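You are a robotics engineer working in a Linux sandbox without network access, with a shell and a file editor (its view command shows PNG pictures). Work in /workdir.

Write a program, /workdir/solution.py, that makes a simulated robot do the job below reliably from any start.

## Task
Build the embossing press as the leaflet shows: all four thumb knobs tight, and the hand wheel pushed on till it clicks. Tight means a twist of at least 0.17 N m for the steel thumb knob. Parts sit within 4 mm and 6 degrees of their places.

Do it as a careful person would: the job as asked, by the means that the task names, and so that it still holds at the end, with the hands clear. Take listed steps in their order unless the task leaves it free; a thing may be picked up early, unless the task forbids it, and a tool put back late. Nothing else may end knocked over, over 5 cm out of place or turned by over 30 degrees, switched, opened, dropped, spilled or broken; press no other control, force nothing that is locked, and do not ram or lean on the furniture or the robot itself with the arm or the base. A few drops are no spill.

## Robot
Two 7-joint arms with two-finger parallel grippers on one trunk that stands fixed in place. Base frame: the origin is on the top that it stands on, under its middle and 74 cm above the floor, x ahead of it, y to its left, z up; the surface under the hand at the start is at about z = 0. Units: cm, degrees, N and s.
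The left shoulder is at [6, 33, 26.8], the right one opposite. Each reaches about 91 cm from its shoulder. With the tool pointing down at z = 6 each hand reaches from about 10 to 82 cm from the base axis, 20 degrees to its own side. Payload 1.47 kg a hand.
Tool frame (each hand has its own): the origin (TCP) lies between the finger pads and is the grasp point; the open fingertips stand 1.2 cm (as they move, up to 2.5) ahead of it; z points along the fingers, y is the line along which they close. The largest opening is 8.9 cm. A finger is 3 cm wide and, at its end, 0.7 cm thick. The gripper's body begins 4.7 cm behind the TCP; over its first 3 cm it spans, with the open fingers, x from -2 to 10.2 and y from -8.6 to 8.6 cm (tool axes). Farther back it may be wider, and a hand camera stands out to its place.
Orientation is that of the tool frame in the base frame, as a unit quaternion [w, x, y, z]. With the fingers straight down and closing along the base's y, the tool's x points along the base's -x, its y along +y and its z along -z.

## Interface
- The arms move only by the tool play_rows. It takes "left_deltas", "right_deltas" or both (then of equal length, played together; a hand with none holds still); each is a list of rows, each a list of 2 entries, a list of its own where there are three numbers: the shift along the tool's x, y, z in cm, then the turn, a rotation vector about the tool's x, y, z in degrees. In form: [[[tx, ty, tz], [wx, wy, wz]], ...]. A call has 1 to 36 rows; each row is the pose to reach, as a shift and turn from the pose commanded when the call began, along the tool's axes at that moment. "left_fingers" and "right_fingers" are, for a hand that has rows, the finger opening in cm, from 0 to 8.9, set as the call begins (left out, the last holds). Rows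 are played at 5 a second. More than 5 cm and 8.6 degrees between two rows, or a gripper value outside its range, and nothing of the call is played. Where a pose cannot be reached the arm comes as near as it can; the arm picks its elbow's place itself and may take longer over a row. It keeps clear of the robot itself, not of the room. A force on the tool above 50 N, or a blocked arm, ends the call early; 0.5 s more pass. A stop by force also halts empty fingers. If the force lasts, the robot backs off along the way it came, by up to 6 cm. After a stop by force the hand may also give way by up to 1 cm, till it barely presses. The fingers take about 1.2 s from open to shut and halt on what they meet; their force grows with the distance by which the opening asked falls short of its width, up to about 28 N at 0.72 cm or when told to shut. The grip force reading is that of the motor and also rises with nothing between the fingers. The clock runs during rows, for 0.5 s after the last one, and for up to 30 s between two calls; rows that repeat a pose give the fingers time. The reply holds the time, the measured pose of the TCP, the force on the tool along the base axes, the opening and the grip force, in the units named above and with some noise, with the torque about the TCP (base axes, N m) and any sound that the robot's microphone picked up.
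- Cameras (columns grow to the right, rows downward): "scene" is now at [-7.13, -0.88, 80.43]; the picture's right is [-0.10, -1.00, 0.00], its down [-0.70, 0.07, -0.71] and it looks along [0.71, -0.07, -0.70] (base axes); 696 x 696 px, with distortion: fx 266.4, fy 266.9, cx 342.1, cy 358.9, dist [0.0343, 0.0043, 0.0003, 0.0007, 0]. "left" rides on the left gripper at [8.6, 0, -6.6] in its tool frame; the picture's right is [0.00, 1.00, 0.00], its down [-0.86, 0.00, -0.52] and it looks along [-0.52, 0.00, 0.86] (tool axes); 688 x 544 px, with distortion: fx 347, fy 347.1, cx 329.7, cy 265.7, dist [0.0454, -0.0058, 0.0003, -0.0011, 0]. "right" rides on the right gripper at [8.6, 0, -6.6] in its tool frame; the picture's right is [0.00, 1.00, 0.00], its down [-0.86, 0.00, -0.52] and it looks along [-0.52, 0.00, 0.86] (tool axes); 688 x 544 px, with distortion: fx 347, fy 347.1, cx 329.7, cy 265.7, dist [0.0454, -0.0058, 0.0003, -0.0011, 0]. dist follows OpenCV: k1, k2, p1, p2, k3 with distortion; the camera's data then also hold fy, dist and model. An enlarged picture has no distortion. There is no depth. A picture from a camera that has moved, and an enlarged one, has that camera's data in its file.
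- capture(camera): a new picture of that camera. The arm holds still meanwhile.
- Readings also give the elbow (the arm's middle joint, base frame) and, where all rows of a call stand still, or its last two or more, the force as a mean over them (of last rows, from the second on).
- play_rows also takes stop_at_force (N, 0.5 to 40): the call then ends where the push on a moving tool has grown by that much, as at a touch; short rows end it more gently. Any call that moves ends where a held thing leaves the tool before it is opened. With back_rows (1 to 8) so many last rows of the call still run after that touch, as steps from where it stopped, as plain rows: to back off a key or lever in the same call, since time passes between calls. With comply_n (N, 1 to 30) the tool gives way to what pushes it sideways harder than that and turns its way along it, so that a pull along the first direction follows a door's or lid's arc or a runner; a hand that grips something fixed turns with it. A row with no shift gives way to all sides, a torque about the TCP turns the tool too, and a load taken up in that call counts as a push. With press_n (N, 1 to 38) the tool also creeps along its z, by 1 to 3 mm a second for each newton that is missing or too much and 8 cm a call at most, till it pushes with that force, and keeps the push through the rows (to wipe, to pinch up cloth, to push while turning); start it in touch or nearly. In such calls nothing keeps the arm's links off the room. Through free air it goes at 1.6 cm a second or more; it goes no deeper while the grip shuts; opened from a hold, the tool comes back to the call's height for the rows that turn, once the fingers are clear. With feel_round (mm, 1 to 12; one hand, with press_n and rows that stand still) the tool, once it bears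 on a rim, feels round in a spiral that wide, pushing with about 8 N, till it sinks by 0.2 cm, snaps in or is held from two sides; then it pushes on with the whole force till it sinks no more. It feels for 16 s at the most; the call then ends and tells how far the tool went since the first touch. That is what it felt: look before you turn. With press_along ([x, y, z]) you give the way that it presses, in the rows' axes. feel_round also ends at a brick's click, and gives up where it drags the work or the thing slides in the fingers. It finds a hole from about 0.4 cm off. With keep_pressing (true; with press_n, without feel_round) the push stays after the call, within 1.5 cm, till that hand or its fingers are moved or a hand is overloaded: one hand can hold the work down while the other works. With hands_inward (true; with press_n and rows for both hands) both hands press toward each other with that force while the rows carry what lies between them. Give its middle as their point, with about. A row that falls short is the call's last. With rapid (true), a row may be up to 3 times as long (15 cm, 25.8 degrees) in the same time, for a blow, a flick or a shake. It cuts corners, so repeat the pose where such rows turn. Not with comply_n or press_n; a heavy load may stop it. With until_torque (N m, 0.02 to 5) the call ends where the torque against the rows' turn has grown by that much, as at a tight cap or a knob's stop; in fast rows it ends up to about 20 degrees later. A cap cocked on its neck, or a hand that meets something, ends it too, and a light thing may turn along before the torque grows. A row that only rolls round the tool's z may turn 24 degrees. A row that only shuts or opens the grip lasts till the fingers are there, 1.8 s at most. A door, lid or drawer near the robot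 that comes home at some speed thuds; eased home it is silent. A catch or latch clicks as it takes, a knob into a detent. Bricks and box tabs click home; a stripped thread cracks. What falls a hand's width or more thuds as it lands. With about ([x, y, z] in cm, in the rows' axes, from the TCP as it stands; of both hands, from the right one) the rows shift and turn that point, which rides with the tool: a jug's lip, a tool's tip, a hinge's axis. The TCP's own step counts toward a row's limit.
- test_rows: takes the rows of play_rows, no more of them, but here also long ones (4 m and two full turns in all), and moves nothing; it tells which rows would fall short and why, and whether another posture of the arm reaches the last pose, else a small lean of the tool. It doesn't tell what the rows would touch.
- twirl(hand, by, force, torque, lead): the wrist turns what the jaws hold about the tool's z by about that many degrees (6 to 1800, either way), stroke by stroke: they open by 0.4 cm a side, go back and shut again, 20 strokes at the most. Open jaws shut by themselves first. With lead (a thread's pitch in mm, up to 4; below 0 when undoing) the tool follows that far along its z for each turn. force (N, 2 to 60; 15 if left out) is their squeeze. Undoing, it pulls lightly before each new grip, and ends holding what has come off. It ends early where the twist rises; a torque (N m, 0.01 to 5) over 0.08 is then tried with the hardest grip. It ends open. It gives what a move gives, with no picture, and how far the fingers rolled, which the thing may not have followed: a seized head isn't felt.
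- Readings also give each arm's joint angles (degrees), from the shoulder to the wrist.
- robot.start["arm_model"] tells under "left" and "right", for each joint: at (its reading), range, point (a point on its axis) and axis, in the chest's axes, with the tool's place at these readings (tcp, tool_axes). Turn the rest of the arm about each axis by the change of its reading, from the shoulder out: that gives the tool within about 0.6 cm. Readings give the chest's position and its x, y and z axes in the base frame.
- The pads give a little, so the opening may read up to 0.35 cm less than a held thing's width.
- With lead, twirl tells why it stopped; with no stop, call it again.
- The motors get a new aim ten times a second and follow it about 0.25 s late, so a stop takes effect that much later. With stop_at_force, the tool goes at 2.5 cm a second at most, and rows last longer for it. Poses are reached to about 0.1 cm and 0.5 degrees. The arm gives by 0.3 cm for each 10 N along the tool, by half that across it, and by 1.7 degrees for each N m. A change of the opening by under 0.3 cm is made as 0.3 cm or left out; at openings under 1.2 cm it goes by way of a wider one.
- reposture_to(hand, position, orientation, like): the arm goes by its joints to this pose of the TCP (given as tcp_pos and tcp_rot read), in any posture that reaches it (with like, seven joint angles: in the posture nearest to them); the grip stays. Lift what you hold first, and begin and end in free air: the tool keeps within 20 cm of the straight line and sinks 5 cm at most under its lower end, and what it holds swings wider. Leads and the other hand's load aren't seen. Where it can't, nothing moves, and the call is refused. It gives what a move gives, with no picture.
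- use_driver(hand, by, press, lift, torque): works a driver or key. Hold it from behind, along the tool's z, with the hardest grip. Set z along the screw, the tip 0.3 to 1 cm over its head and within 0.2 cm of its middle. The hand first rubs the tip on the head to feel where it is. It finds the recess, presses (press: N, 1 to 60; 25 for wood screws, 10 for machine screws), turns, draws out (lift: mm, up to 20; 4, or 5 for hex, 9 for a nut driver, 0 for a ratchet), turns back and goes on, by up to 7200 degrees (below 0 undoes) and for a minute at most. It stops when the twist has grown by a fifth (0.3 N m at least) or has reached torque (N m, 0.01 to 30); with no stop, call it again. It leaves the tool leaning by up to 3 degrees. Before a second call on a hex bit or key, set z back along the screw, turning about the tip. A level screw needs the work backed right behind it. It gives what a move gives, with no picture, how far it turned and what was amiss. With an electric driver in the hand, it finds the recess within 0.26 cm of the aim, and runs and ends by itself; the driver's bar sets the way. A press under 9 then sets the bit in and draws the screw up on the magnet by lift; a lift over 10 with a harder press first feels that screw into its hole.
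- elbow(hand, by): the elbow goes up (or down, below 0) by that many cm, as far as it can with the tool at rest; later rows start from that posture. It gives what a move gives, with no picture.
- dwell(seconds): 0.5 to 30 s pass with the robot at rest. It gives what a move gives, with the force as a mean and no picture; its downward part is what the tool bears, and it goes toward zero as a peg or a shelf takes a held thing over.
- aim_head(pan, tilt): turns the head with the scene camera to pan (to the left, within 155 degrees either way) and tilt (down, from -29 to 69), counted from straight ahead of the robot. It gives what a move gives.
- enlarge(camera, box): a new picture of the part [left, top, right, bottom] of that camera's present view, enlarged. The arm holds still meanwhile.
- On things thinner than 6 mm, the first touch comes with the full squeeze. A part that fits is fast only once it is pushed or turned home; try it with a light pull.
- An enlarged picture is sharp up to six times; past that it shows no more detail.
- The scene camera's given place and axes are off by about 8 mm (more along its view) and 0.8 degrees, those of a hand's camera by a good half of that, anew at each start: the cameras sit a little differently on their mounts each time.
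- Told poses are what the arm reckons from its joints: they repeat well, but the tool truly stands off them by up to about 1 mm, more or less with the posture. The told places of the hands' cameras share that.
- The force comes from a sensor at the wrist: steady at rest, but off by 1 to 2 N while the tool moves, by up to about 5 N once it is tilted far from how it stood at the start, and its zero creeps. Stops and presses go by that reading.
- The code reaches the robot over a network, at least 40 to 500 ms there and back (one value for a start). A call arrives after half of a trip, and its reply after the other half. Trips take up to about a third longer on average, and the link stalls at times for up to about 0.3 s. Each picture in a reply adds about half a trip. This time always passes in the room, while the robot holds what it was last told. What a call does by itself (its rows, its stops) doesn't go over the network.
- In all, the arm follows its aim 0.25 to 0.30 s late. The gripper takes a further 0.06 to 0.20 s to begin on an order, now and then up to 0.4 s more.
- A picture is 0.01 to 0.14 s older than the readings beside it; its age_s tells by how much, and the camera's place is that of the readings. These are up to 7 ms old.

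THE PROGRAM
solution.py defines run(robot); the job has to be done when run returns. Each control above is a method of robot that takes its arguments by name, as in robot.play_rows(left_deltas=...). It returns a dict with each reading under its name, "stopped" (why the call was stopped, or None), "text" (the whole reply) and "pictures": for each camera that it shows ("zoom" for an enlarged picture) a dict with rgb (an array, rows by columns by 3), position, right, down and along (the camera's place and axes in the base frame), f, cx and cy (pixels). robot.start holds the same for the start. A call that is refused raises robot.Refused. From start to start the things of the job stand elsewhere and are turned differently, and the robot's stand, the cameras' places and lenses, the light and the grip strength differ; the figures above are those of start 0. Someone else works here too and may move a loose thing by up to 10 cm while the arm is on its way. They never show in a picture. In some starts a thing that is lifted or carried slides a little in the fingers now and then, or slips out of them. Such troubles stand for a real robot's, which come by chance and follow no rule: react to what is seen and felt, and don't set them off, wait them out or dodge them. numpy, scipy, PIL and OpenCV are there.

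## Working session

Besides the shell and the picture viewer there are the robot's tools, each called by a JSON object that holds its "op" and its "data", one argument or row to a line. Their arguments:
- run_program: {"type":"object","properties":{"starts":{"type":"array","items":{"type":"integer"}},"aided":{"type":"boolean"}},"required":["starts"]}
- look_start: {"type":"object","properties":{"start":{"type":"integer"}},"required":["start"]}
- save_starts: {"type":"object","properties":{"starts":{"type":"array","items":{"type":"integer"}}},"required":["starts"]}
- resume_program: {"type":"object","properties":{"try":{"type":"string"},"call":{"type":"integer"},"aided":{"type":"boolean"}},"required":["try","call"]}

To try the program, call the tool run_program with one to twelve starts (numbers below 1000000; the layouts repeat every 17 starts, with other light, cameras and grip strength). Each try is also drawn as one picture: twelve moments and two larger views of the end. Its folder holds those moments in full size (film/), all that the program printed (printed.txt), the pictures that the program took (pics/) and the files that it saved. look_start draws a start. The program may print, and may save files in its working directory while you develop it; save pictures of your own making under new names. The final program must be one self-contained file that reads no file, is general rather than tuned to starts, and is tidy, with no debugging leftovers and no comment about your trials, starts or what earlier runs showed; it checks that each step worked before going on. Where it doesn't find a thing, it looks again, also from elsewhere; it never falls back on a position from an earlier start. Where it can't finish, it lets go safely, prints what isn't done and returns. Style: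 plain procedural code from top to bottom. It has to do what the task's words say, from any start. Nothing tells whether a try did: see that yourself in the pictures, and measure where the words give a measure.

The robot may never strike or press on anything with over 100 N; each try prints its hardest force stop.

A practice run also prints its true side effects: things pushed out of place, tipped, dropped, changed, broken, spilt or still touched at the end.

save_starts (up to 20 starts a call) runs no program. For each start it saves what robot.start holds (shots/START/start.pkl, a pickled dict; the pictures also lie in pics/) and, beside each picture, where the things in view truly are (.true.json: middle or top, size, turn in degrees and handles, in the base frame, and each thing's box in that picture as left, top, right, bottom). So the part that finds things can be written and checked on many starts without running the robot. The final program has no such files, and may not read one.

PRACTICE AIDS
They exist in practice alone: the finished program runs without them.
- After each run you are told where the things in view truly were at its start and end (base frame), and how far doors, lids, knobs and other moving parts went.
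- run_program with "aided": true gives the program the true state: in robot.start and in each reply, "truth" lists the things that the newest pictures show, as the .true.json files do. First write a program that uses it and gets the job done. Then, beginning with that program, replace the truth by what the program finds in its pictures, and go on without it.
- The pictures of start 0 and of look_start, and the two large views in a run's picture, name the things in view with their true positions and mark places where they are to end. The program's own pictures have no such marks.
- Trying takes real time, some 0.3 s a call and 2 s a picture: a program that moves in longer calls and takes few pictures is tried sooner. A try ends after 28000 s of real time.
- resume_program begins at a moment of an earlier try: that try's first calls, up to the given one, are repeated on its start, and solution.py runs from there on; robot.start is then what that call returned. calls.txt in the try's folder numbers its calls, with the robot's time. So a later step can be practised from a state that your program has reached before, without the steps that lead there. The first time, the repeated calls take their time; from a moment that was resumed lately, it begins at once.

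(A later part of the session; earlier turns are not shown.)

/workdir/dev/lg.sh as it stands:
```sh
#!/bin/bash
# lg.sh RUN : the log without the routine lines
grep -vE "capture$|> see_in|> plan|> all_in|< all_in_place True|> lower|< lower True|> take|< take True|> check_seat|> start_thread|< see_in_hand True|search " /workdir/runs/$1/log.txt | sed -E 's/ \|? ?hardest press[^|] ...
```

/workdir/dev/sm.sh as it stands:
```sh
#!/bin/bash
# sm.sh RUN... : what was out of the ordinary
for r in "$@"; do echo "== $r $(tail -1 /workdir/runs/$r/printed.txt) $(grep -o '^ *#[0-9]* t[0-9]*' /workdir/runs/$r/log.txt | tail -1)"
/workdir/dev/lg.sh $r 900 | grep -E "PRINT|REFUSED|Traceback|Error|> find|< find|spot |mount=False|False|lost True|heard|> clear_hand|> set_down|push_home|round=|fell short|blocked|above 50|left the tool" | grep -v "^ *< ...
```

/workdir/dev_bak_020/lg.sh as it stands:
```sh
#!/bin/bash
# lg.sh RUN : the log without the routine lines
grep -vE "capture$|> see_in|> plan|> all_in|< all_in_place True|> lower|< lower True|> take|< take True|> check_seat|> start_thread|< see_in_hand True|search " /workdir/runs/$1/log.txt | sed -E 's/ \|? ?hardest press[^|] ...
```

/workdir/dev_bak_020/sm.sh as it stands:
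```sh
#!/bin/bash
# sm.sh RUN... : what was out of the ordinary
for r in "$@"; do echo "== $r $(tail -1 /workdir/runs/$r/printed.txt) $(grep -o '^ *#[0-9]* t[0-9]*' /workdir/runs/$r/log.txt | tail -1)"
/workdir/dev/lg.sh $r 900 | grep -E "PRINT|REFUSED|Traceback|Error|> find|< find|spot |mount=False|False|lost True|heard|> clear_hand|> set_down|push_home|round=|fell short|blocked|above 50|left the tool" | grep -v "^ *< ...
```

```bash
cd /workdir; grep -c "leant" runs/024_*/log.txt | grep -v ":0"; W=200 dev/sm.sh 024_start103 | head -24; grep -B6 "left the tool" runs/024_start103/log.txt | sed -E 's/ M\[.*el\[[^]]*\]//' | cut -c1-200; grep " l twirl" runs/024_start106/log.txt | tail -11 | sed -E 's/ F\[.* j\[/ j[/; s/by=210.*lead=1.25//; s/ e\[[^]]*\]//' | cut -c1-215
```

```text
== 024_start103 calls 326 real 1422 cpu 499 #326 t1010
 #60 t133 r n=6 deltas=3 round=2 along=[-0.0, -0.0, 1.0] -> [41.51 -14.61 7.43] F[0.6 0.2 -0.3] e[-0.09 -0.05 -7.32] : [-0.1, -0.05, -7.31] | : it sank and bears again, or is held from two sides
 < take False lost False seat None
> find lower block STATE 71
 spot [75, 77, 79, 81, 83] lower block share 0.87 [53.84 13.38 1.63] r[0.56 0.22 0.29] cpu 39
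< find seat None [53.85 13.36 1.5] r[0. 0. 0.29] tilt 0 err[-0.05 -0.04 0.] tilt 0
 < plan lower block mount=False left w7.2 wide 8.6 tilt 0 held [-0. 0. 2.09] r[127.28 -127.28 -0.] cpu 40
 > set_down lower block
 < set_down None lost True seat None
> find lower block STATE 98
 spot [102, 104, 106, 108, 110] lower block share 0.84 [53.41 10.98 1.62] r[-0. 1.37 -179.84] cpu 46
< find seat None [53.41 10.97 1.5] r[-0. -0. -179.85] tilt 0 err[-0.09 -0.03 0.] tilt 0
 < check_seat None lost True seat None
> find steel roller STATE 152
 spot [156, 158, 160, 162, 164] steel roller share 0.80 [41.62 -6.82 4.72] r[0.35 126.93 127.32] cpu 52
< find seat (0, 0, 1.97) [41.62 -6.82 4.72] r[0.35 126.93 127.32] tilt 90 err[0.12 0.02 0.02] tilt 90
 #175 t350 l deltas=5 -> [36.78 -6.87 19.6] F[-0.6 0.4 -0.4] e[0.04 -0.04 0.04] | heard: thud | : the held thing left the tool
 PRINT feed table: the part slipped out of the fingers
 > clear_hand feed table
 < clear_hand None lost True seat None
> find feed table STATE 177
 spot [180, 182, 184, 186, 188] feed table share 0.37 [27.08 -6.12 5.28] r[6.02 159.78 -1.1] cpu 83
 spot [191, 193, 195, 197, 199] feed table share 0.33 [27.25 -6.12 5.31] r[176.79 -6.49 31.33] cpu 116
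 spot [201, 203, 205, 207, 209] feed table share -0.00 [43.67 -6.05 0.71] r[1.22 -43.23 -2.77] cpu 147
    #171 l capture
    fit [171] feed table share 0.83 [56.88 -0.57  1.51] r[ 0.05 -0.01 -0.24] moved [ 0.   -0.02 -0.  ] [ 0.02 -0.    0.  ] err[-0.12 -0.08  0.01] true yaw 90.0 tilt 0
    #172 t343 l  deltas=5 fingers=4.7 -> [56.89 -0.54  6.4 ] rel[ -0.   -0.1 -90.2] F[-0.5  1.2  0.4] e[0.01 0.02 0.03]
  < take True lost False seat None
  #173 t345 l  force=12 deltas=5 -> [56.89 -0.52  9.38] rel[ -0.   -0.1 -90.2] F[-0.7  0.2 -1.2] e[0.01 0.04 0.01]
  #174 t347 l  deltas=8 -> [46.84 -3.71 19.51] rel[ -0.1   0.1 -90.3] F[-0.4  0.2 -1.1] e[ 0.03 -0.02 -0.05]
  #175 t350 l  deltas=5 -> [36.78 -6.87 19.6 ] rel[ -0.1   0.1 -90.2] F[-0.6  0.4 -0.4] e[ 0.04 -0.04  0.04] | heard: thud | stopped in row 5 (left hand): the held thing left the tool; the commanded p
  #505 t1103 l twirl  -> [39.03  1.06 14.08] rel[ 0.1 -0.2 32.6] j[ 26   5  19 127  -2  49  78] el[12. 28. 56.] fingers rolled: 20.0 | strokes: 2 | stopped: the twist at the wrist rose to the torque asked for
  #544 t1174 l twirl  -> [44.24  1.08 14.58] rel[  -0.3    0.3 -152.8] j[   7   13   34  117   -9   52 -106] el[17. 29. 54.] fingers rolled: 210.0 | strokes: 2
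  #547 t1188 l twirl  -> [44.01  0.87 14.55] rel[  -0.2    0.2 -151.5] j[   8   13   33  118   -9   52 -105] el[16. 29. 54.] fingers rolled: 210.0 | strokes: 2
  #550 t1202 l twirl  -> [44.18  1.05 14.45] rel[  -0.2    0.3 -151.9] j[   9   13   32  118   -9   52 -106] el[16. 28. 54.] fingers rolled: 210.0 | strokes: 2
  #553 t1217 l twirl  -> [43.98  0.94 14.46] rel[  -0.2    0.3 -151.3] j[  10   13   32  118   -9   52 -105] el[16. 28. 54.] fingers rolled: 210.0 | strokes: 2
  #556 t1231 l twirl  -> [44.14  1.05 14.37] rel[   0.     0.3 -151.3] j[  10   13   31  118   -8   52 -105] el[16. 28. 54.] fingers rolled: 210.0 | strokes: 2
  #559 t1246 l twirl  -> [44.03  0.96 14.26] rel[   0.2    0.5 -151.2] j[  10   13   31  118   -9   52 -105] el[16. 28. 54.] fingers rolled: 210.0 | strokes: 2
  #562 t1260 l twirl  -> [44.07  1.01 14.2 ] rel[   0.     0.3 -151.5] j[  10   13   31  118   -9   51 -105] el[16. 28. 54.] fingers rolled: 210.0 | strokes: 2
  #565 t1275 l twirl  -> [44.07  1.01 14.15] rel[   0.2    0.2 -151. ] j[  10   13   31  118   -9   51 -105] el[16. 28. 54.] fingers rolled: 210.0 | strokes: 2
  #568 t1289 l twirl  -> [44.05  0.99 14.11] rel[   0.3    0.6 -151.6] j[  11   13   31  118   -9   52 -105] el[16. 28. 54.] fingers rolled: 210.0 | strokes: 2
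  #571 t1309 l twirl  -> [44.09  1.01 14.1 ] rel[ 0.2 -0.3 31.2] j[ 28  11  12 118  -4  50  74] el[15. 27. 55.] fingers rolled: 61.0 | strokes: 2 | stopped: the twist at the wrist rose to the torque asked for
```

```bash
cd /workdir; ls; ls dev; wc -l dev/p*.py; ls runs | tail -30
```

```text
__pycache__
dev
dev_bak_020
pics
runs
shots
solution.py
start0
v
c1.py
c2.py
c3.py
c4.py
c5.py
c6.py
c7.py
cal005.pkl
cal007.pkl
d1.py
d2.py
d3.py
d3.sh
d4.py
d5.py
dbg.py
e1.py
e2.py
e3.py
e4.py
ed.py
g1.py
g2.py
g3.py
g4.py
g5.py
g6.py
k1.py
k2.py
k3.py
k4.py
k5.py
k6.py
k7.py
lg.sh
lib.py
lib0.py
m1.py
m2.py
m3.py
m4.py
m5.py
m6.py
mk.py
n1.py
n2.py
n3.py
n4.py
n5.py
old1
old2
ov.py
p1_geometry.py
p2_vision.py
p3_motion.py
p4_scene.py
p5_grips.py
p6_steps.py
r1.py
r2.py
r3.py
show.py
sm.sh
sw.py
t1.py
t2.py
vis.py
x1.py
x_drop.py
x_tight.py
  306 dev/p1_geometry.py
  370 dev/p2_vision.py
  239 dev/p3_motion.py
  224 dev/p4_scene.py
  205 dev/p5_grips.py
  367 dev/p6_steps.py
 1711 total
020_start86
020_start87
020_start94
020_start97
021_start100
021_start101
021_start102
021_start103
021_start104
021_start105
021_start106
021_start107
021_start108
021_start109
021_start82
021_start94
022_start107
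023_start107
024_start101
024_start103
024_start106
024_start110
024_start111
024_start112
024_start113
024_start114
024_start115
024_start116
024_start117
024_start118
```

```bash
cd /workdir/dev; cat p1_geometry.py p2_vision.py
```

```text
"""Builds the embossing press of the leaflet, step by step.

Lengths are in cm, angles in degrees, poses are 4 x 4 frames in the robot's base frame.
Each part is found by its colour, then measured by fitting the edges of its model to pictures of the hand cameras.
"""
from contextlib import suppress
from functools import cache
from itertools import takewhile

import cv2
import numpy as np
from numpy.linalg import inv, norm
from scipy.optimize import least_squares
from scipy.spatial.transform import Rotation

X, Y, Z = np.eye(3)
HANDS = {'left': 1, 'right': -1}
MAT_Z = 1.5
W = {}


class Trouble(Exception):
    """The job cannot be finished."""


class Miss(Trouble):
    """An attempt went wrong, and another may be made."""


# ---------------------------------------------------------------- frames and solids

def turn(axis, degrees):
    return Rotation.from_rotvec(np.asarray(axis, float) * degrees, degrees=True).as_matrix()


def turn_of(axes):
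    return Rotation.from_matrix(axes[:3, :3]).as_rotvec(degrees=True)


def frame(place=(0, 0, 0), axes=np.eye(3)):
    T = np.eye(4)
    T[:3, :3], T[:3, 3] = axes, place
    return T


def nudge(v):
    return frame(v[:3], turn(v[3:], 1))


def raised(T, height):
    return frame(height * Z) @ T


def apply(T, points):
    return np.asarray(points, float) @ T[:3, :3].T + T[:3, 3]


def angle(a, b):
    return np.degrees(np.arccos(np.clip(a @ b, -1, 1)))


def upright(yaw):
    """Tool axes with the fingers straight down; at yaw 180 the camera is on the far side."""
    return turn(Z, yaw) @ np.diag([-1., 1., -1.])


def box(x0, x1, y0, y1, z0, z1):
    low, high = np.array([x0, y0, z0], float), np.array([x1, y1, z1], float)
    return 'box', frame((low + high) / 2), abs(high - low) / 2


def rod(a, b, radius):
    a, b = np.array(a, float), np.array(b, float)
    half = norm(b - a) / 2
    z = (b - a) / (2 * half)
    return 'rod', frame((a + b) / 2, np.stack([X, np.cross(z, X), z], 1)), np.array([radius, radius, half])


def moved(T, solids):
    return [(form, T @ F, half) for form, F, half in solids]


def distance(points, solids):
    """How far each point lies outside the solids (below 0: inside)."""
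    best = np.full(len(points), 99.)
    for form, F, half in solids:
        q = abs((points - F[:3, 3]) @ F[:3, :3])
        d = q - half if form == 'box' else np.stack([np.hypot(q[:, 0], q[:, 1]), q[:, 2]], 1) - half[1:]
        best = np.minimum(best, norm(np.maximum(d, 0), axis=1) + np.minimum(d.max(1), 0))
    return best


def hidden(eye, points, solids, grow=0.):
    """Which points have one of the solids between them and the eye."""
    out = np.zeros(len(points), bool)
    for form, F, half in solids:
        half = half + grow
        o, d = (eye - F[:3, 3]) @ F[:3, :3], (points - eye) @ F[:3, :3] + 1e-9
        a, b = (-half - o) / d, (half - o) / d
        near, far = np.minimum(a, b).max(1), np.maximum(a, b).min(1)
        if form == 'rod':
            A, B = (d[:, :2] ** 2).sum(1), d[:, :2] @ o[:2]
            root = np.sqrt(np.maximum(B * B - A * (o[:2] @ o[:2] - half[0] ** 2), 0))
            near, far = np.maximum(near, (-B - root) / A), np.minimum(far, (-B + root) / A)
        out |= (near < far) & (near < 1) & (far > 0)
    return out


def spread(half, step):
    n = max(1, int(round(2 * half / step)))
    return ((np.arange(n) + .5) / n * 2 - 1) * half


def ring(F, z, radius, step, lobe=0.):
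    """Points, tangents and outward directions of a circle, or of an outline with twelve lobes."""
    a = spread(np.pi, min(step / radius, .5))
    out = np.stack([np.cos(a), np.sin(a), 0 * a], 1) @ F[:3, :3].T
    r = (radius + lobe * np.cos(12 * a))[:, None]
    along = r * np.cross(F[:3, 2], out) - 12 * lobe * np.sin(12 * a)[:, None] * out
    return F[:3, 3] + r * out + z * F[:3, 2], along / norm(along, axis=1)[:, None], out


def skin(solids, step):
    """Points all over the solids' surfaces, their edges included."""
    points = []
    for form, F, half in solids:
        axes = [np.linspace(-h, h, int(2 * h / step) + 2) for h in half]
        q = np.stack(np.meshgrid(*axes), -1).reshape(-1, 3)
        q = q[(abs(q) >= half - 1e-9).any(1)]
        if form == 'rod':
            q[:, :2] *= (abs(q[:, :2]).max(1) / np.maximum(norm(q[:, :2], axis=1), 1e-9))[:, None]
        points.append(apply(F, q))
    return np.vstack(points)


def shape(sharp, plain=(), rims=(), bevel=.02, step=.25):
    """A model: the outer edges of the sharp solids and the rims (x, y, z, radius[, lobe]) are looked for."""
    rows = []
    for form, F, half in sharp:
        if form == 'rod':
            for s in (-1, 1):
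                rows += [(p, t, out, s * F[:3, 2]) for p, t, out in zip(*ring(F, s * half[2], half[0], step))]
            continue
        for k, i, j in ((0, 1, 2), (1, 2, 0), (2, 0, 1)):
            for a in (F[:3, i], -F[:3, i]):
                for b in (F[:3, j], -F[:3, j]):
                    middle = F[:3, 3] + a * half[i] + b * half[j]
                    rows += [(middle + t * F[:3, k], F[:3, k], a, b) for t in spread(half[k] - .1, step)]
    solids = list(sharp) + list(plain)
    P, T, A, B = np.array(rows).reshape(-1, 4, 3).transpose(1, 0, 2)
    outer = (distance(P + .02 * (A - B), solids) > 0) & (distance(P + .02 * (B - A), solids) > 0)
    edges = [np.stack([P, P - bevel * (A + B) / 2 ** .5, T])[:, outer]]
    for x, y, z, radius, *lobe in rims:
        p, t, _ = ring(frame((x, y, 0)), z, radius, step * .6, *lobe)
        edges.append(np.stack([p, p, t]))
    points = skin(solids, .45)
    return dict(solids=solids, edges=np.concatenate(edges, 1), rods=[s for s in sharp if s[0] == 'rod'], step=step,
                skin=points, middle=points.mean(0), radius=norm(points - points.mean(0), axis=1).max(), stand=np.eye(3))


def outline(model, eye):
    """Points and tangents of the edges that are seen from the eye, given in the model's frame."""
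    edges = [model['edges']]
    for _, F, half in model['rods']:
        o = (eye - F[:3, 3]) @ F[:3, :3]
        away = np.hypot(o[0], o[1])
        if away > 1.5 * half[0]:
            z = spread(half[2], model['step'])
            for a in np.arctan2(o[1], o[0]) + np.array([-1, 1]) * np.arccos(half[0] / away):
                p = apply(F, np.outer(z, Z) + half[0] * np.array([np.cos(a), np.sin(a), 0]))
                edges.append(np.stack([p, p, np.tile(F[:3, 2], (len(z), 1))]))
    corner, point, tangent = np.concatenate(edges, 1)
    seen = ~hidden(eye, corner, model['solids'], -.01)
    return point[seen], tangent[seen]


# ---------------------------------------------------------------- the kit and the gripper

POSTS = [(x, y) for y in (-7.8, 7.8) for x in (-2.6, 2.6)]
PINS = [(x, y, .4) for x in (-4.6, 4.6) for y in (-2.8, 2.8)] + [(x, -11.1, .3) for x in (-1.6, 1.6)]
PLATE, POST_TOP, PIN_TOP = 1.2, 9.5, 1.6
SIDEWAYS = turn(X, -90)


def base_model():
    sharp = [box(-7.52, 7.52, -12.32, 9.22, -PLATE, 0)]
    sharp += [rod((x, y, 0), (x, y, POST_TOP - .1), .39) for x, y in POSTS]
    sharp += [rod((x, y, 0), (x, y, PIN_TOP - .2), r) for x, y, r in PINS]
    cleats = [box(s * 7.55, s * 8.55, -3.55, .45, -PLATE, -.3) for s in (-1, 1)]
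    cleats += [box(-2, 2, y, y + 1, -PLATE, -.3) for y in (-13.35, 9.25)]
    tips = [(x, y, POST_TOP, .29) for x, y in POSTS] + [(x, y, PIN_TOP, .6 * r) for x, y, r in PINS]
    model = shape(sharp, cleats, tips, bevel=0)
    corner, point, _ = model['edges']
    point[abs(corner[:, 2]) < 1e-6, 2] -= .09
    return dict(model, paint={'grey': sharp[:1], 'wood': cleats}, repeat=360)


def block_model(height, notch, colour):
    sharp = [box(-3.6, 3.6, -1.1, 1.1, 0, height - notch)]
    if notch:
        sharp += [box(s * .62, s * 3.6, -1.1, 1.1, height - notch, height) for s in (-1, 1)]
    holes = [(x, 0, z, .485) for x in (-2.6, 2.6) for z in (0, height)]
    return dict(shape(sharp, rims=holes), paint={colour: sharp}, repeat=180, body=height / 2)


def roller_model(end, colour):
    body, shaft = rod((0, 0, -6.52), (0, 0, 6.52), 1.4), rod((0, 0, -9.1), (0, 0, end), .57)
    gear = rod((0, 0, -10.1), (0, 0, -9.1), 1.82)
    model = shape([body, shaft], [gear], bevel=.05)
    return dict(model, paint={colour: [body], 'wood': [gear]}, repeat=1, body=0, stand=SIDEWAYS)


def cradle_model():
    return shape([box(-1.4, 1.4, -.5, .5, 0, 1.8)] + [box(s * .62, s * 1.4, -.5, .5, 1.8, 2.7) for s in (-1, 1)])


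def table_model():
    top, rib = box(-2.8, 2.8, -5.8, 5.8, 3.1, 3.5), box(-1, 1, -4, 4, 0, 3.1)
    rails = [box(-2.4, 2.4, s * 5.2, s * 5.8, 3.5, 4.4) for s in (-1, 1)]
    return dict(shape([top, rib] + rails), paint={'white': [top], 'teal': rails}, repeat=180, body=3.3)


def bridge_model():
    plate, handle = box(-3.6, 3.6, -8.9, 8.9, 0, .8), box(-1, 1, -4, 4, .8, 3.4)
    holes = [(x, y, z, .46) for x, y in POSTS for z in (0, .8)]
    model = shape([plate, handle], rims=holes, bevel=.01)
    _, point, _ = model['edges']
    point[point[:, 2] > .9] *= .88, .97, .98
    return dict(model, paint={'teal': [plate, handle]}, repeat=180, body=.4)


def knob_model():
    head, neck = rod((0, 0, .6), (0, 0, 1.7), 1.22), rod((0, 0, 0), (0, 0, .6), .8)
    rims = [(0, 0, .6, 1.225, -.02), (0, 0, 1.7, 1.225, -.02), (0, 0, 1.7, .425), (0, 0, 0, .43)]
    model, face = shape([neck], [head], rims, step=.12), rod((0, 0, 1.65), (0, 0, 1.7), 1.2)
    return dict(model, rods=[head, neck], paint={'steel': [face]}, repeat=30, body=1.15)


def guard_model():
    sharp = [box(-2.6, 2.6, -1.4, 0, 0, 7.6), box(-2.6, 2.6, -1.4, 1.4, 7.6, 8)]
    sharp += [box(s * 2.2, s * 2.6, 0, 1.4, 0, 7.6) for s in (-1, 1)]
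    return dict(shape(sharp), paint={'pink': sharp}, repeat=360, body=4)


def wheel_model():
    hub, disc = rod((0, 0, 0), (0, 0, 1.3), 1.4), rod((0, 0, 1.3), (0, 0, 2.9), 2.57)
    rims = [(0, 0, 1.32, 2.67, -.1), (0, 0, 2.88, 2.67, -.1), (0, 0, 0, .57)]
    return dict(shape([hub], [disc], rims, step=.2), paint={'pink': [hub, disc]}, repeat=30, body=2.1)


# Besides its shape a model has its colours, the turn about its z after which it repeats, and the height of its main body.
KIT = {
    'base': base_model(),
    'cradle': cradle_model(),
    'lower block': block_model(2.6, 1.2, 'teal'),
    'steel roller': roller_model(8.78, 'grey'),
    'feed table': table_model(),
    'tall block': block_model(3.4, 1.2, 'white'),
    'rubber roller': roller_model(10.35, 'black'),
    'pressure block': block_model(1.2, 0, 'black'),
    'bridge': bridge_model(),
    'thumb knob': knob_model(),
    'gear guard': guard_model(),
    'hand wheel': wheel_model(),
}

# The leaflet's steps in their order: the parts' seats in the frame of the press's base.
SEATS = {
    'lower block': [(0, -7.8, 0), (0, 7.8, 0)],
    'steel roller': [(0, 0, 1.97)],
    'feed table': [(-4.6, 0, 0), (4.6, 0, 0)],
    'tall block': [(0, -7.8, 2.6), (0, 7.8, 2.6)],
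    'rubber roller': [(0, 0, 5.37)],
    'pressure block': [(0, -7.8, 6), (0, 7.8, 6)],
    'bridge': [(0, 0, 7.2)],
    'thumb knob': [(x, y, 8) for x, y in POSTS],
    'gear guard': [(0, -10.4, 0)],
    'hand wheel': [(0, 9.1, 5.37)],
}
FASTENED = ('thumb knob', 'hand wheel')


def fingertip(width):
    """How far the fingertips stand ahead of the TCP at this opening."""
    return np.sqrt(5.5 ** 2 - ((width - 1.8) / 2) ** 2) - 3


def gripper(width):
    """The hand's solids in the tool frame: four for its body, wrist and camera, then the fingers."""
    tip, inner, elbow = fingertip(width), width / 2, 5.3 + .37 * width
    solids = [box(-2.4, 2.4, -5, 5, -7.5, -4.7), box(-4.2, 4.2, -5.4, 5.4, -15, -7), rod(-30 * Z, -15 * Z, 5.8),
              box(4, 10.7, -1.6, 1.6, -13, -6.5)]
    for s in (-1, 1):
        solids += [box(-1.5, 1.5, s * inner, s * (inner + .7), tip - 4, tip),
                   box(-.8, .8, s * (inner + .7), s * (inner + 1.35), tip - 4, tip - .85),
                   box(-1.3, 1.3, s * min(inner, 2.2 + inner / 3), s * (inner + 1.9), -4.7, tip - 4),
                   box(-.6, .6, s * inner, s * (inner + elbow + 1.9) / 2, -8, tip - 4.8),
                   box(-.6, .6, s * inner, s * elbow, -8, tip - 6)]
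    return solids


@cache
def hand_skin(width):
    return np.vstack([skin(gripper(width)[:4], 1.2), skin(gripper(width)[4:], .5)])


# ---------------------------------------------------------------- pictures

def make_view(picture, hand, tool, width):
    axes = np.stack([picture['right'], picture['down'], picture['along']], 1)
    image = cv2.GaussianBlur(np.sqrt(picture['rgb'].astype(np.float32)) * 16, (0, 0), .8)
    view = dict(hand=hand, tool=tool, image=image, dist=picture.get('dist', np.zeros(5)),
                told=frame(picture['position'], Rotation.from_matrix(axes).as_matrix()),
                told_focal=np.array([picture['f'], picture.get('fy', picture['f'])]),
                centre=np.array([picture['cx'], picture['cy']]), hand_solids=moved(tool, gripper(width)[4:]))
    return corrected(view, W['mount'][hand])


def corrected(view, mount):
    """The view with its camera put right by mount: shift, turn, and focal length in per cent."""
    return dict(view, camera=view['told'] @ nudge(mount[:6]), focal=view['told_focal'] * (1 + mount[6] / 100))


def project(view, points):
    """Pixels and depths of points."""
    q = (np.asarray(points, float) - view['camera'][:3, 3]) @ view['camera'][:3, :3]
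    x, y = q[:, :2].T / np.maximum(q[:, 2], .1)
    k1, k2, p1, p2, k3 = view['dist']
    r2 = np.minimum(x * x + y * y, 3.)
    g = 1 + r2 * (k1 + r2 * (k2 + r2 * k3))
    bent = np.stack([x * g + 2 * p1 * x * y + p2 * (r2 + 2 * x * x), y * g + p1 * (r2 + 2 * y * y) + 2 * p2 * x * y], 1)
    return bent * view['focal'] + view['centre'], q[:, 2]


def ground(view, pixel, height):
    """Where the pixel's ray meets the level plane at that height."""
    eye, q = view['camera'][:3, 3], np.append((pixel - view['centre']) / view['focal'], 1)
    for _ in range(4):
        q[:2] += (pixel - project(view, [apply(view['camera'], q)])[0][0]) / view['focal']
    ray = view['camera'][:3, :3] @ q
    return eye + ray * (height - eye[2]) / min(ray[2], -.05)


def in_sight(view, points, cover=()):
    uv, depth = project(view, points)
    ok = (depth > 1) & (uv > 4).all(1) & (uv < np.array(view['image'].shape[1::-1]) - 5).all(1)
    eye = view['camera'][:3, 3]
    return ok & ~hidden(eye, points, view['hand_solids'], .07) & ~hidden(eye, points, cover, -.03)


def sample(image, uv):
    flat = uv.astype(np.float32).reshape(len(uv), -1, 2)
    values = cv2.remap(image, flat[..., 0], flat[..., 1], cv2.INTER_LINEAR, borderMode=cv2.BORDER_REPLICATE)
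    return values.reshape(uv.shape[:-1] + image.shape[2:])


def ramp(value, zero, one):
    return np.clip((value - zero) / (one - zero), 0, 1)


def tints(view):
    """Per pixel, on a logarithmic scale: red and blue against green, and green."""
    r, g, b = 2 * np.log(cv2.GaussianBlur(view['image'], (0, 0), .6).transpose(2, 0, 1) / 16 + .1)
    return np.dstack([r - g, b - g, g])


def guess_mat_tint(view):
< truncated lines 368-410 >
...* lengthwise) * np.minimum(across, 30) ** .5 * np.exp(-(s / span) ** 2)
    i, k = np.arange(len(uv)), merit.argmax(1).clip(1, len(s) - 2)
    a, b, c = across[i, k - 1], across[i, k], across[i, k + 1]
    at = uv + (s[k] + .25 * (a - c) / np.minimum(a - 2 * b + c, -1e-6))[:, None] * normal
    found = merit[i, k] > 0
    return dict(point=point[found], at=at[found], normal=normal[found], scale=scale[found], count=len(point))


def misfit(view, T, match):
    return ((project(view, apply(T, match['point']))[0] - match['at']) * match['normal']).sum(1) / match['scale']


def adjust(x, leeway, misfits, reach):
    """Robust least squares for x, which is expected within leeway of zero."""
    r = misfits(x)
    J = np.stack([(misfits(x + e * 1e-3) - r) / 1e-3 for e in np.eye(len(x))], 1)
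    prior, step = 1 / np.asarray(leeway, float) ** 2, np.zeros(len(x))
    for _ in range(6):
        weight = 1 / (1 + ((r + J @ step) / (reach / 3)) ** 2) / max(.07, reach / 2) ** 2
        step = np.linalg.solve(J.T @ (J * weight[:, None]) + np.diag(prior), -J.T @ (weight * r) - prior * x)
    return x + step


def fit(views, kind, T, leeway, reach, cover=(), axes=None):
    """Fits a thing's pose to the views, and tells which share of its edges is then borne out.

    leeway holds three shifts and three turns about the thing's middle, along the given axes or the base's.
    """
    model = KIT[kind]
    pivot = frame(apply(T, model['middle']), np.eye(3) if axes is None else axes)
    inner, x = inv(pivot) @ T, np.zeros(6)
    for reach in [r for r in (1, .7, .5, .35, .25, .17, .12, .08, .07) if r <= reach]:
        matches = [match_edges(view, model, pivot @ nudge(x) @ inner, reach, cover) for view in views]

        def misfits(x):
            return np.concatenate([misfit(v, pivot @ nudge(x) @ inner, m) for v, m in zip(views, matches)])

        x = adjust(x, leeway, misfits, reach)
    close = np.maximum(.06, 1 / np.concatenate([m['scale'] for m in matches]))
    return pivot @ nudge(x) @ inner, (abs(misfits(x)) < close).sum() / max(25, sum(m['count'] for m in matches))


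def silhouettes(view, model, T):
    """For each of the model's colours, the outlines in the picture of the solids that have it."""
    return {colour: [cv2.convexHull(project(view, apply(T, skin([solid], 99 if solid[0] == 'box' else .6)))[0]
                                    .astype(np.float32))[:, 0] for solid in solids]
            for colour, solids in model['paint'].items()}


def colour_match(view, kind, T, slack, cover=()):
    """How well the thing's colours fill its outline and end there, at the best place within slack pixels of T."""
    hulls = silhouettes(view, KIT[kind], T)
    corners = np.vstack([hull for group in hulls.values() for hull in group])
    depth = project(view, [T[:3, 3]])[1][0]
    rim = int(np.clip(.45 * view['focal'][0] / max(depth, 1), 2, 30))
    low, high = np.floor(corners.min(0)).astype(int) - rim, np.ceil(corners.max(0)).astype(int) + rim
    size = tuple(high - low + 1)
    if max(size) > 900:
        return 0., T
    score, total, taken = 0., 1e-6, np.zeros(size[::-1], np.uint8)
    for colour in reversed(hulls):
        inside = np.zeros_like(taken)
        for hull in hulls[colour]:
            cv2.fillConvexPoly(inside, np.round((hull - low) * 8).astype(np.int32), 1, shift=3)
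        around = cv2.dilate(inside, cv2.getStructuringElement(cv2.MORPH_ELLIPSE, (2 * rim + 1,) * 2)) - inside
        stencil = (inside - .5 * around * min(2., inside.sum() / max(1, around.sum()))) * (1 - taken)
        taken |= inside
        shift = np.float32([[1, 0, slack - low[0]], [0, 1, slack - low[1]]])
        window = cv2.warpAffine(colours(view)[colour], shift, (size[0] + 2 * slack, size[1] + 2 * slack))
        score = score + cv2.matchTemplate(window, stencil.astype(np.float32), cv2.TM_CCORR)
        total += np.maximum(stencil, 0).sum()
    _, best, _, place = cv2.minMaxLoc(score / total)
    middle = apply(T, KIT[kind]['middle'])
    there = ground(view, project(view, [middle])[0][0] + np.array(place) - slack, middle[2])
    return best, frame(there - middle) @ T


def in_its_colours(views, kind, T, cover):
    """From 0 to 1: whether each painted piece of a thing in this pose shows its colour."""
    model, merit = KIT[kind], 1.
    for colour, solids in model['paint'].items():
        points, shown = apply(T, skin(model['solids'] if colour == 'steel' else solids, .5)), [[.5] * 5]
        for view in views:
            seen = points[in_sight(view, points, list(cover) + moved(T, model['solids']))]
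            if len(seen):
                shown.append(sample(colours(view)[shade(colour)], project(view, seen)[0]))
        merit *= ramp(np.concatenate(shown).mean(), 0, .5)
    return merit


def resting(kind, axes, place, floor=MAT_Z):
    """The pose of a thing that lies on the floor with these axes and its middle over the place."""
    points = KIT[kind]['skin'] @ axes.T
    return frame(np.append(place[:2] - points.mean(0)[:2], floor - points[:, 2].min()), axes)


def mat_outline(view):
    mask = cv2.morphologyEx(colours(view)['mat'].astype(np.uint8), cv2.MORPH_OPEN, np.ones((5, 5), np.uint8))
    _, labels, stats, _ = cv2.connectedComponentsWithStats(mask)
    areas = stats[:, 4] * (np.arange(len(stats)) > 0)
    return cv2.convexHull(np.argwhere((areas >= .1 * areas.max())[labels])[:, ::-1].astype(np.float32))


ON_MAT = (3, 3, .01, .1, .1, 30)
WAYS = np.array([way / norm(way) for way in np.mgrid[-2:3, -2:3, :3].reshape(3, -1).T
                 if np.gcd.reduce(way) == 1 and tuple(way[::-1]) > (0, 0, 0) and way @ way < 6])


def search(view, kind, cover=()):
    """All the places where the view shows a thing of this kind lying, as (merit, pose), the best first."""
    model, found = KIT[kind], []
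    mask = (colours(view)[next(iter(model['paint']))] > .5).astype(np.uint8)
    mask = cv2.morphologyEx(mask, cv2.MORPH_OPEN, np.ones((3, 3), np.uint8))
    _, _, stats, middles = cv2.connectedComponentsWithStats(mask)
    sides = np.sort(np.ptp(skin(next(iter(model['paint'].values())), 99), axis=0))
    floor, mat = MAT_Z + (.58 if 'roller' in kind else 0), mat_outline(view)
    for (_, _, width, height, area), middle in zip(stats[1:], middles[1:]):
        place = ground(view, middle, MAT_Z + 1.5)
        scale = view['focal'][0] / project(view, [place])[1][0]
        share = area / scale ** 2 / (sides[1] * sides[2])
        if not .25 < share < 6 or cv2.pointPolygonTest(mat, tuple(middle), True) < -2 * scale:
            continue
        slack = int(max(1.5 * scale, (max(width, height) - sides[1] * scale) / 2))
        tries = [colour_match(view, kind, resting(kind, turn(Z, yaw) @ model['stand'], place, floor), slack)
                 for yaw in range(0, 360 if 'roller' in kind else model['repeat'], 10)]
        for score, T in sorted(tries, key=lambda t: -t[0])[:6]:
            if score > .35:
                T, share = fit([view], kind, T, ON_MAT, .7, cover)
                share *= ramp(in_sight(view, apply(T, model['skin'])).mean(), .5, .95) * in_its_colours([view], kind, T, ())
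                found.append((share * colour_match(view, kind, T, 2)[0], T))
    return sorted(found, key=lambda t: -t[0])


def shade(colour):
    """The colour that covers this one both in the light and in the shade."""
    return 'steel' if colour in ('white', 'grey') else colour


def colour_gate(view, kind):
    return np.max([colours(view)[shade(colour)] for colour in KIT[kind]['paint']], 0)


def fill(view, points):
    """The pixels within the outline of those of the points that lie before the camera."""
    uv, depth = project(view, points)
    mask = np.zeros(view['image'].shape[:2], np.uint8)
    return cv2.fillConvexPoly(mask, cv2.convexHull(uv[depth > 1.5].astype(np.int32)), 1) if (depth > 1.5).any() else mask


def strange_edges(view, kind, things):
    """Per pixel, the doubled direction of an edge in the kind's colours that none of the known things explains."""
    image, cover = view['image'], solids_of(things)
    edge = cv2.Canny(image.clip(0, 255).astype(np.uint8), 14, 28, L2gradient=True) // 255
    for other, T in things:
        points = apply(T, outline(KIT[other], apply(inv(T), view['camera'][:3, 3]))[0])
        for pixel in project(view, points[in_sight(view, points, cover)])[0]:
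            cv2.circle(edge, pixel.round().astype(int).tolist(), 3, 0, -1)
    slope = ((cv2.Sobel(image, -1, 1, 0) + 1j * cv2.Sobel(image, -1, 0, 1)) ** 2).sum(2)
    return -slope / (abs(slope) + 1e-6) * edge * cv2.dilate(colour_gate(view, kind), np.ones((5, 5), np.uint8))


def edge_cloud(views, kind, points, blur, things, beyond):
    """For each point in space: how well the views show an edge there along each of WAYS, and the thing's middle."""
    _, board, half = W['board']
    mat = apply(board, skin([box(*np.outer(half - (.8, .8, 0), (-1, 1)).ravel()[:4], half[2], half[2])], 2))
    doubled, weights, likely, seen = [], [], 0., 0.
    for view in views:
        fingers = np.max([fill(view, skin([solid], .7)) for solid in view['hand_solids']], 0)
        clear = 1 - cv2.dilate(fingers, np.ones((7, 7), np.uint8))
        edge = strange_edges(view, kind, things) * clear * np.maximum(fill(view, mat), beyond)
        scale = view['focal'][0] / norm(view['camera'][:3, 3] - points.mean((0, 1, 2)))
        fine, wide = blur * scale, (.3 * KIT[kind]['radius'] + .4) * scale
        maps = [cv2.GaussianBlur(part.astype(np.float32), (0, 0), fine) * fine * 2.5 for part in (edge.real, edge.imag)]
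        busy = np.minimum(cv2.GaussianBlur(abs(edge).astype(np.float32), (0, 0), wide) * wide * 2, 1)
        maps += [np.log(.1 + busy * cv2.GaussianBlur(colour_gate(view, kind), (0, 0), .5 * scale)), np.ones_like(busy)]
        uv = project(view, points.reshape(-1, 3))[0].astype(np.float32).reshape(len(points), -1, 2)
        values = cv2.remap(np.dstack(maps) * clear[..., None], uv, None, cv2.INTER_LINEAR).reshape(*points.shape[:3], 4)
        likely, seen = likely + values[..., 2] + values[..., 3], seen + values[..., 3:]
        flat = (WAYS @ view['camera'][:3, 0] + 1j * WAYS @ view['camera'][:3, 1]) ** 2
        doubled.append(values[..., :2].clip(-1, 1))
        weights += [flat.real, flat.imag]
    doubled = np.concatenate(doubled, 3) * 80 / np.maximum(seen, 3)
    return np.array([(doubled @ weight).astype(np.int8) for weight in np.float32(weights).T]), likely


def postures(kind):
    """Every way that a thing may lie: its axes, and the edges then seen from above, counted from its middle."""
    model, found = KIT[kind], []
    for tilt in range(0, 181, 15):
        spins = max(1, round(model['repeat'] * np.sin(np.radians(tilt)) / 15)) if model['repeat'] > 30 else 1
        for spin in np.arange(spins) * model['repeat'] / spins:
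            axes = turn(X, tilt) @ turn(Z, spin)
            eyes = [model['middle'] + (25 * Z + side) @ axes for side in (10 * X, -10 * X, 10 * Y, -10 * Y)]
            edges = np.concatenate([outline(model, eye) for eye in eyes], 1)
            point, tangent = edges[:, np.linspace(0, edges.shape[1] - 1, 70).astype(int)]
            for yaw in range(0, 360 if tilt % 180 else model['repeat'], 10):
                R = turn(Z, yaw) @ axes
                found.append((R, (point - model['middle']) @ R.T, tangent @ R.T))
    return found


def guess_poses(views, kind, place, things, beyond):
    """Tries a thing in every posture round the place against the strange edges, and gives the likeliest poses.

    beyond is the weight of edges outside the mat; at 1 the thing is tried beside the mat, else on it.
    """
    model, lies = KIT[kind], postures(kind)
    blur = np.clip(.075 * model['radius'], .2, .55)
    cells = np.indices([int(span / blur) for span in (34, 34, 14)]).transpose(1, 2, 3, 0)
    points = cells * blur + (place[0] - 17, place[1] - 17, .4)
    cloud, likely = edge_cloud(views, kind, points, blur, things, beyond)
    margin, room = int(model['radius'] / blur) + 2, 16000000 // len(lies)
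    cloud = np.pad(cloud, [(0, 0)] + [(margin, margin)] * 3)
    even = (cells.sum(3) % 2 == 0) & ((cells[..., 2] % 2 == 0) | (model['repeat'] <= 30))
    cells, points, likely = cells[even], points[even], likely[even]
    tried = np.flatnonzero((distance(points * (1, 1, 0), [W['board']]) < .5) == (beyond < 1))
    tried = tried[np.argsort(-likely[tried])[:3 * room]]
    tried = tried[distance(points[tried], solids_of(things) + [W['board']] + W['fences'][2:]) > .3][:room]
    starts, best = (cells[tried] + margin) @ cloud.strides[1:], np.zeros(len(tried), int)
    for k, (_, point, tangent) in enumerate(lies):
        steps = np.c_[abs(tangent @ WAYS.T).argmax(1), np.round(point / blur)].astype(int) @ cloud.strides
        scores = cloud.ravel().take(steps[:, None] + starts).sum(0, dtype=np.int16)
        best = np.maximum(best, scores.astype(int) * len(lies) + k)
    guesses = []
    for k in np.argsort(-best)[:2500]:
        middle, R = points[tried[k]], lies[best[k] % len(lies)][0]
        T = frame(middle - R @ model['middle'], R)
        rivals = [G for G in guesses if norm(apply(G, model['middle']) - middle) < .5 * model['radius'] + .7]
        if len(guesses) < 16 and len(rivals) < 4 and not any(alike(kind, G, T, 1.5, 19) for G in rivals):
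            guesses.append(T)
    return guesses


def alike(kind, a, b, cm, degrees):
    """Whether two poses are nearly the same, a turn of the thing into itself aside."""
    spins = range(0, 360, KIT[kind]['repeat'] if KIT[kind]['repeat'] > 30 else 4)
    return norm((a - b)[:3, 3]) < cm and any(near(a, b @ frame(axes=turn(Z, spin)), cm, degrees) for spin in spins)


def evidence(views, kind, T, cover):
    """How strongly edges and colours speak for a thing in this pose."""
    model, count = KIT[kind], 0.
    for view in views:
        match = match_edges(view, model, T, .08, cover)
        count += (abs(misfit(view, T, match)) < np.maximum(.06, 1 / match['scale'])).sum() - .35 * match['count']
    sunk = (distance(apply(T, model['skin']), cover) < -.3).mean()
    return count * in_its_colours(views, kind, T, cover) * max(.4, ramp(sunk, .1, 0))


def locate(views, kind, guesses, cover):
    """Fits the guesses, and the best of them turned over; gives the winner with the share of its edges borne out."""
    def refined(T):
        T, share = fit(views, kind, T, (1, 1, 1, 15, 15, 15), min(.7, .2 * KIT[kind]['radius']), cover)
        return evidence(views, kind, T, cover), share, T

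    found = sorted((refined(T) for T in guesses), key=lambda t: -t[0])
    body = KIT[kind]['body'] * Z
    for axis, degrees in ((X, 90), (X, 180), (X, 270), (Y, 180), (Z, 180), (Z, 15)):
        found.append(refined(found[0][2] @ frame(body, turn(axis, degrees)) @ frame(-body)))
    merit, share, T = max(found, key=lambda t: t[0] * (1 + .03 * t[2][2, 2]))
    return T, share * (merit > 40)


def solids_of(things):
    return [solid for kind, T in things for solid in moved(T, KIT[kind]['solids'])]
```

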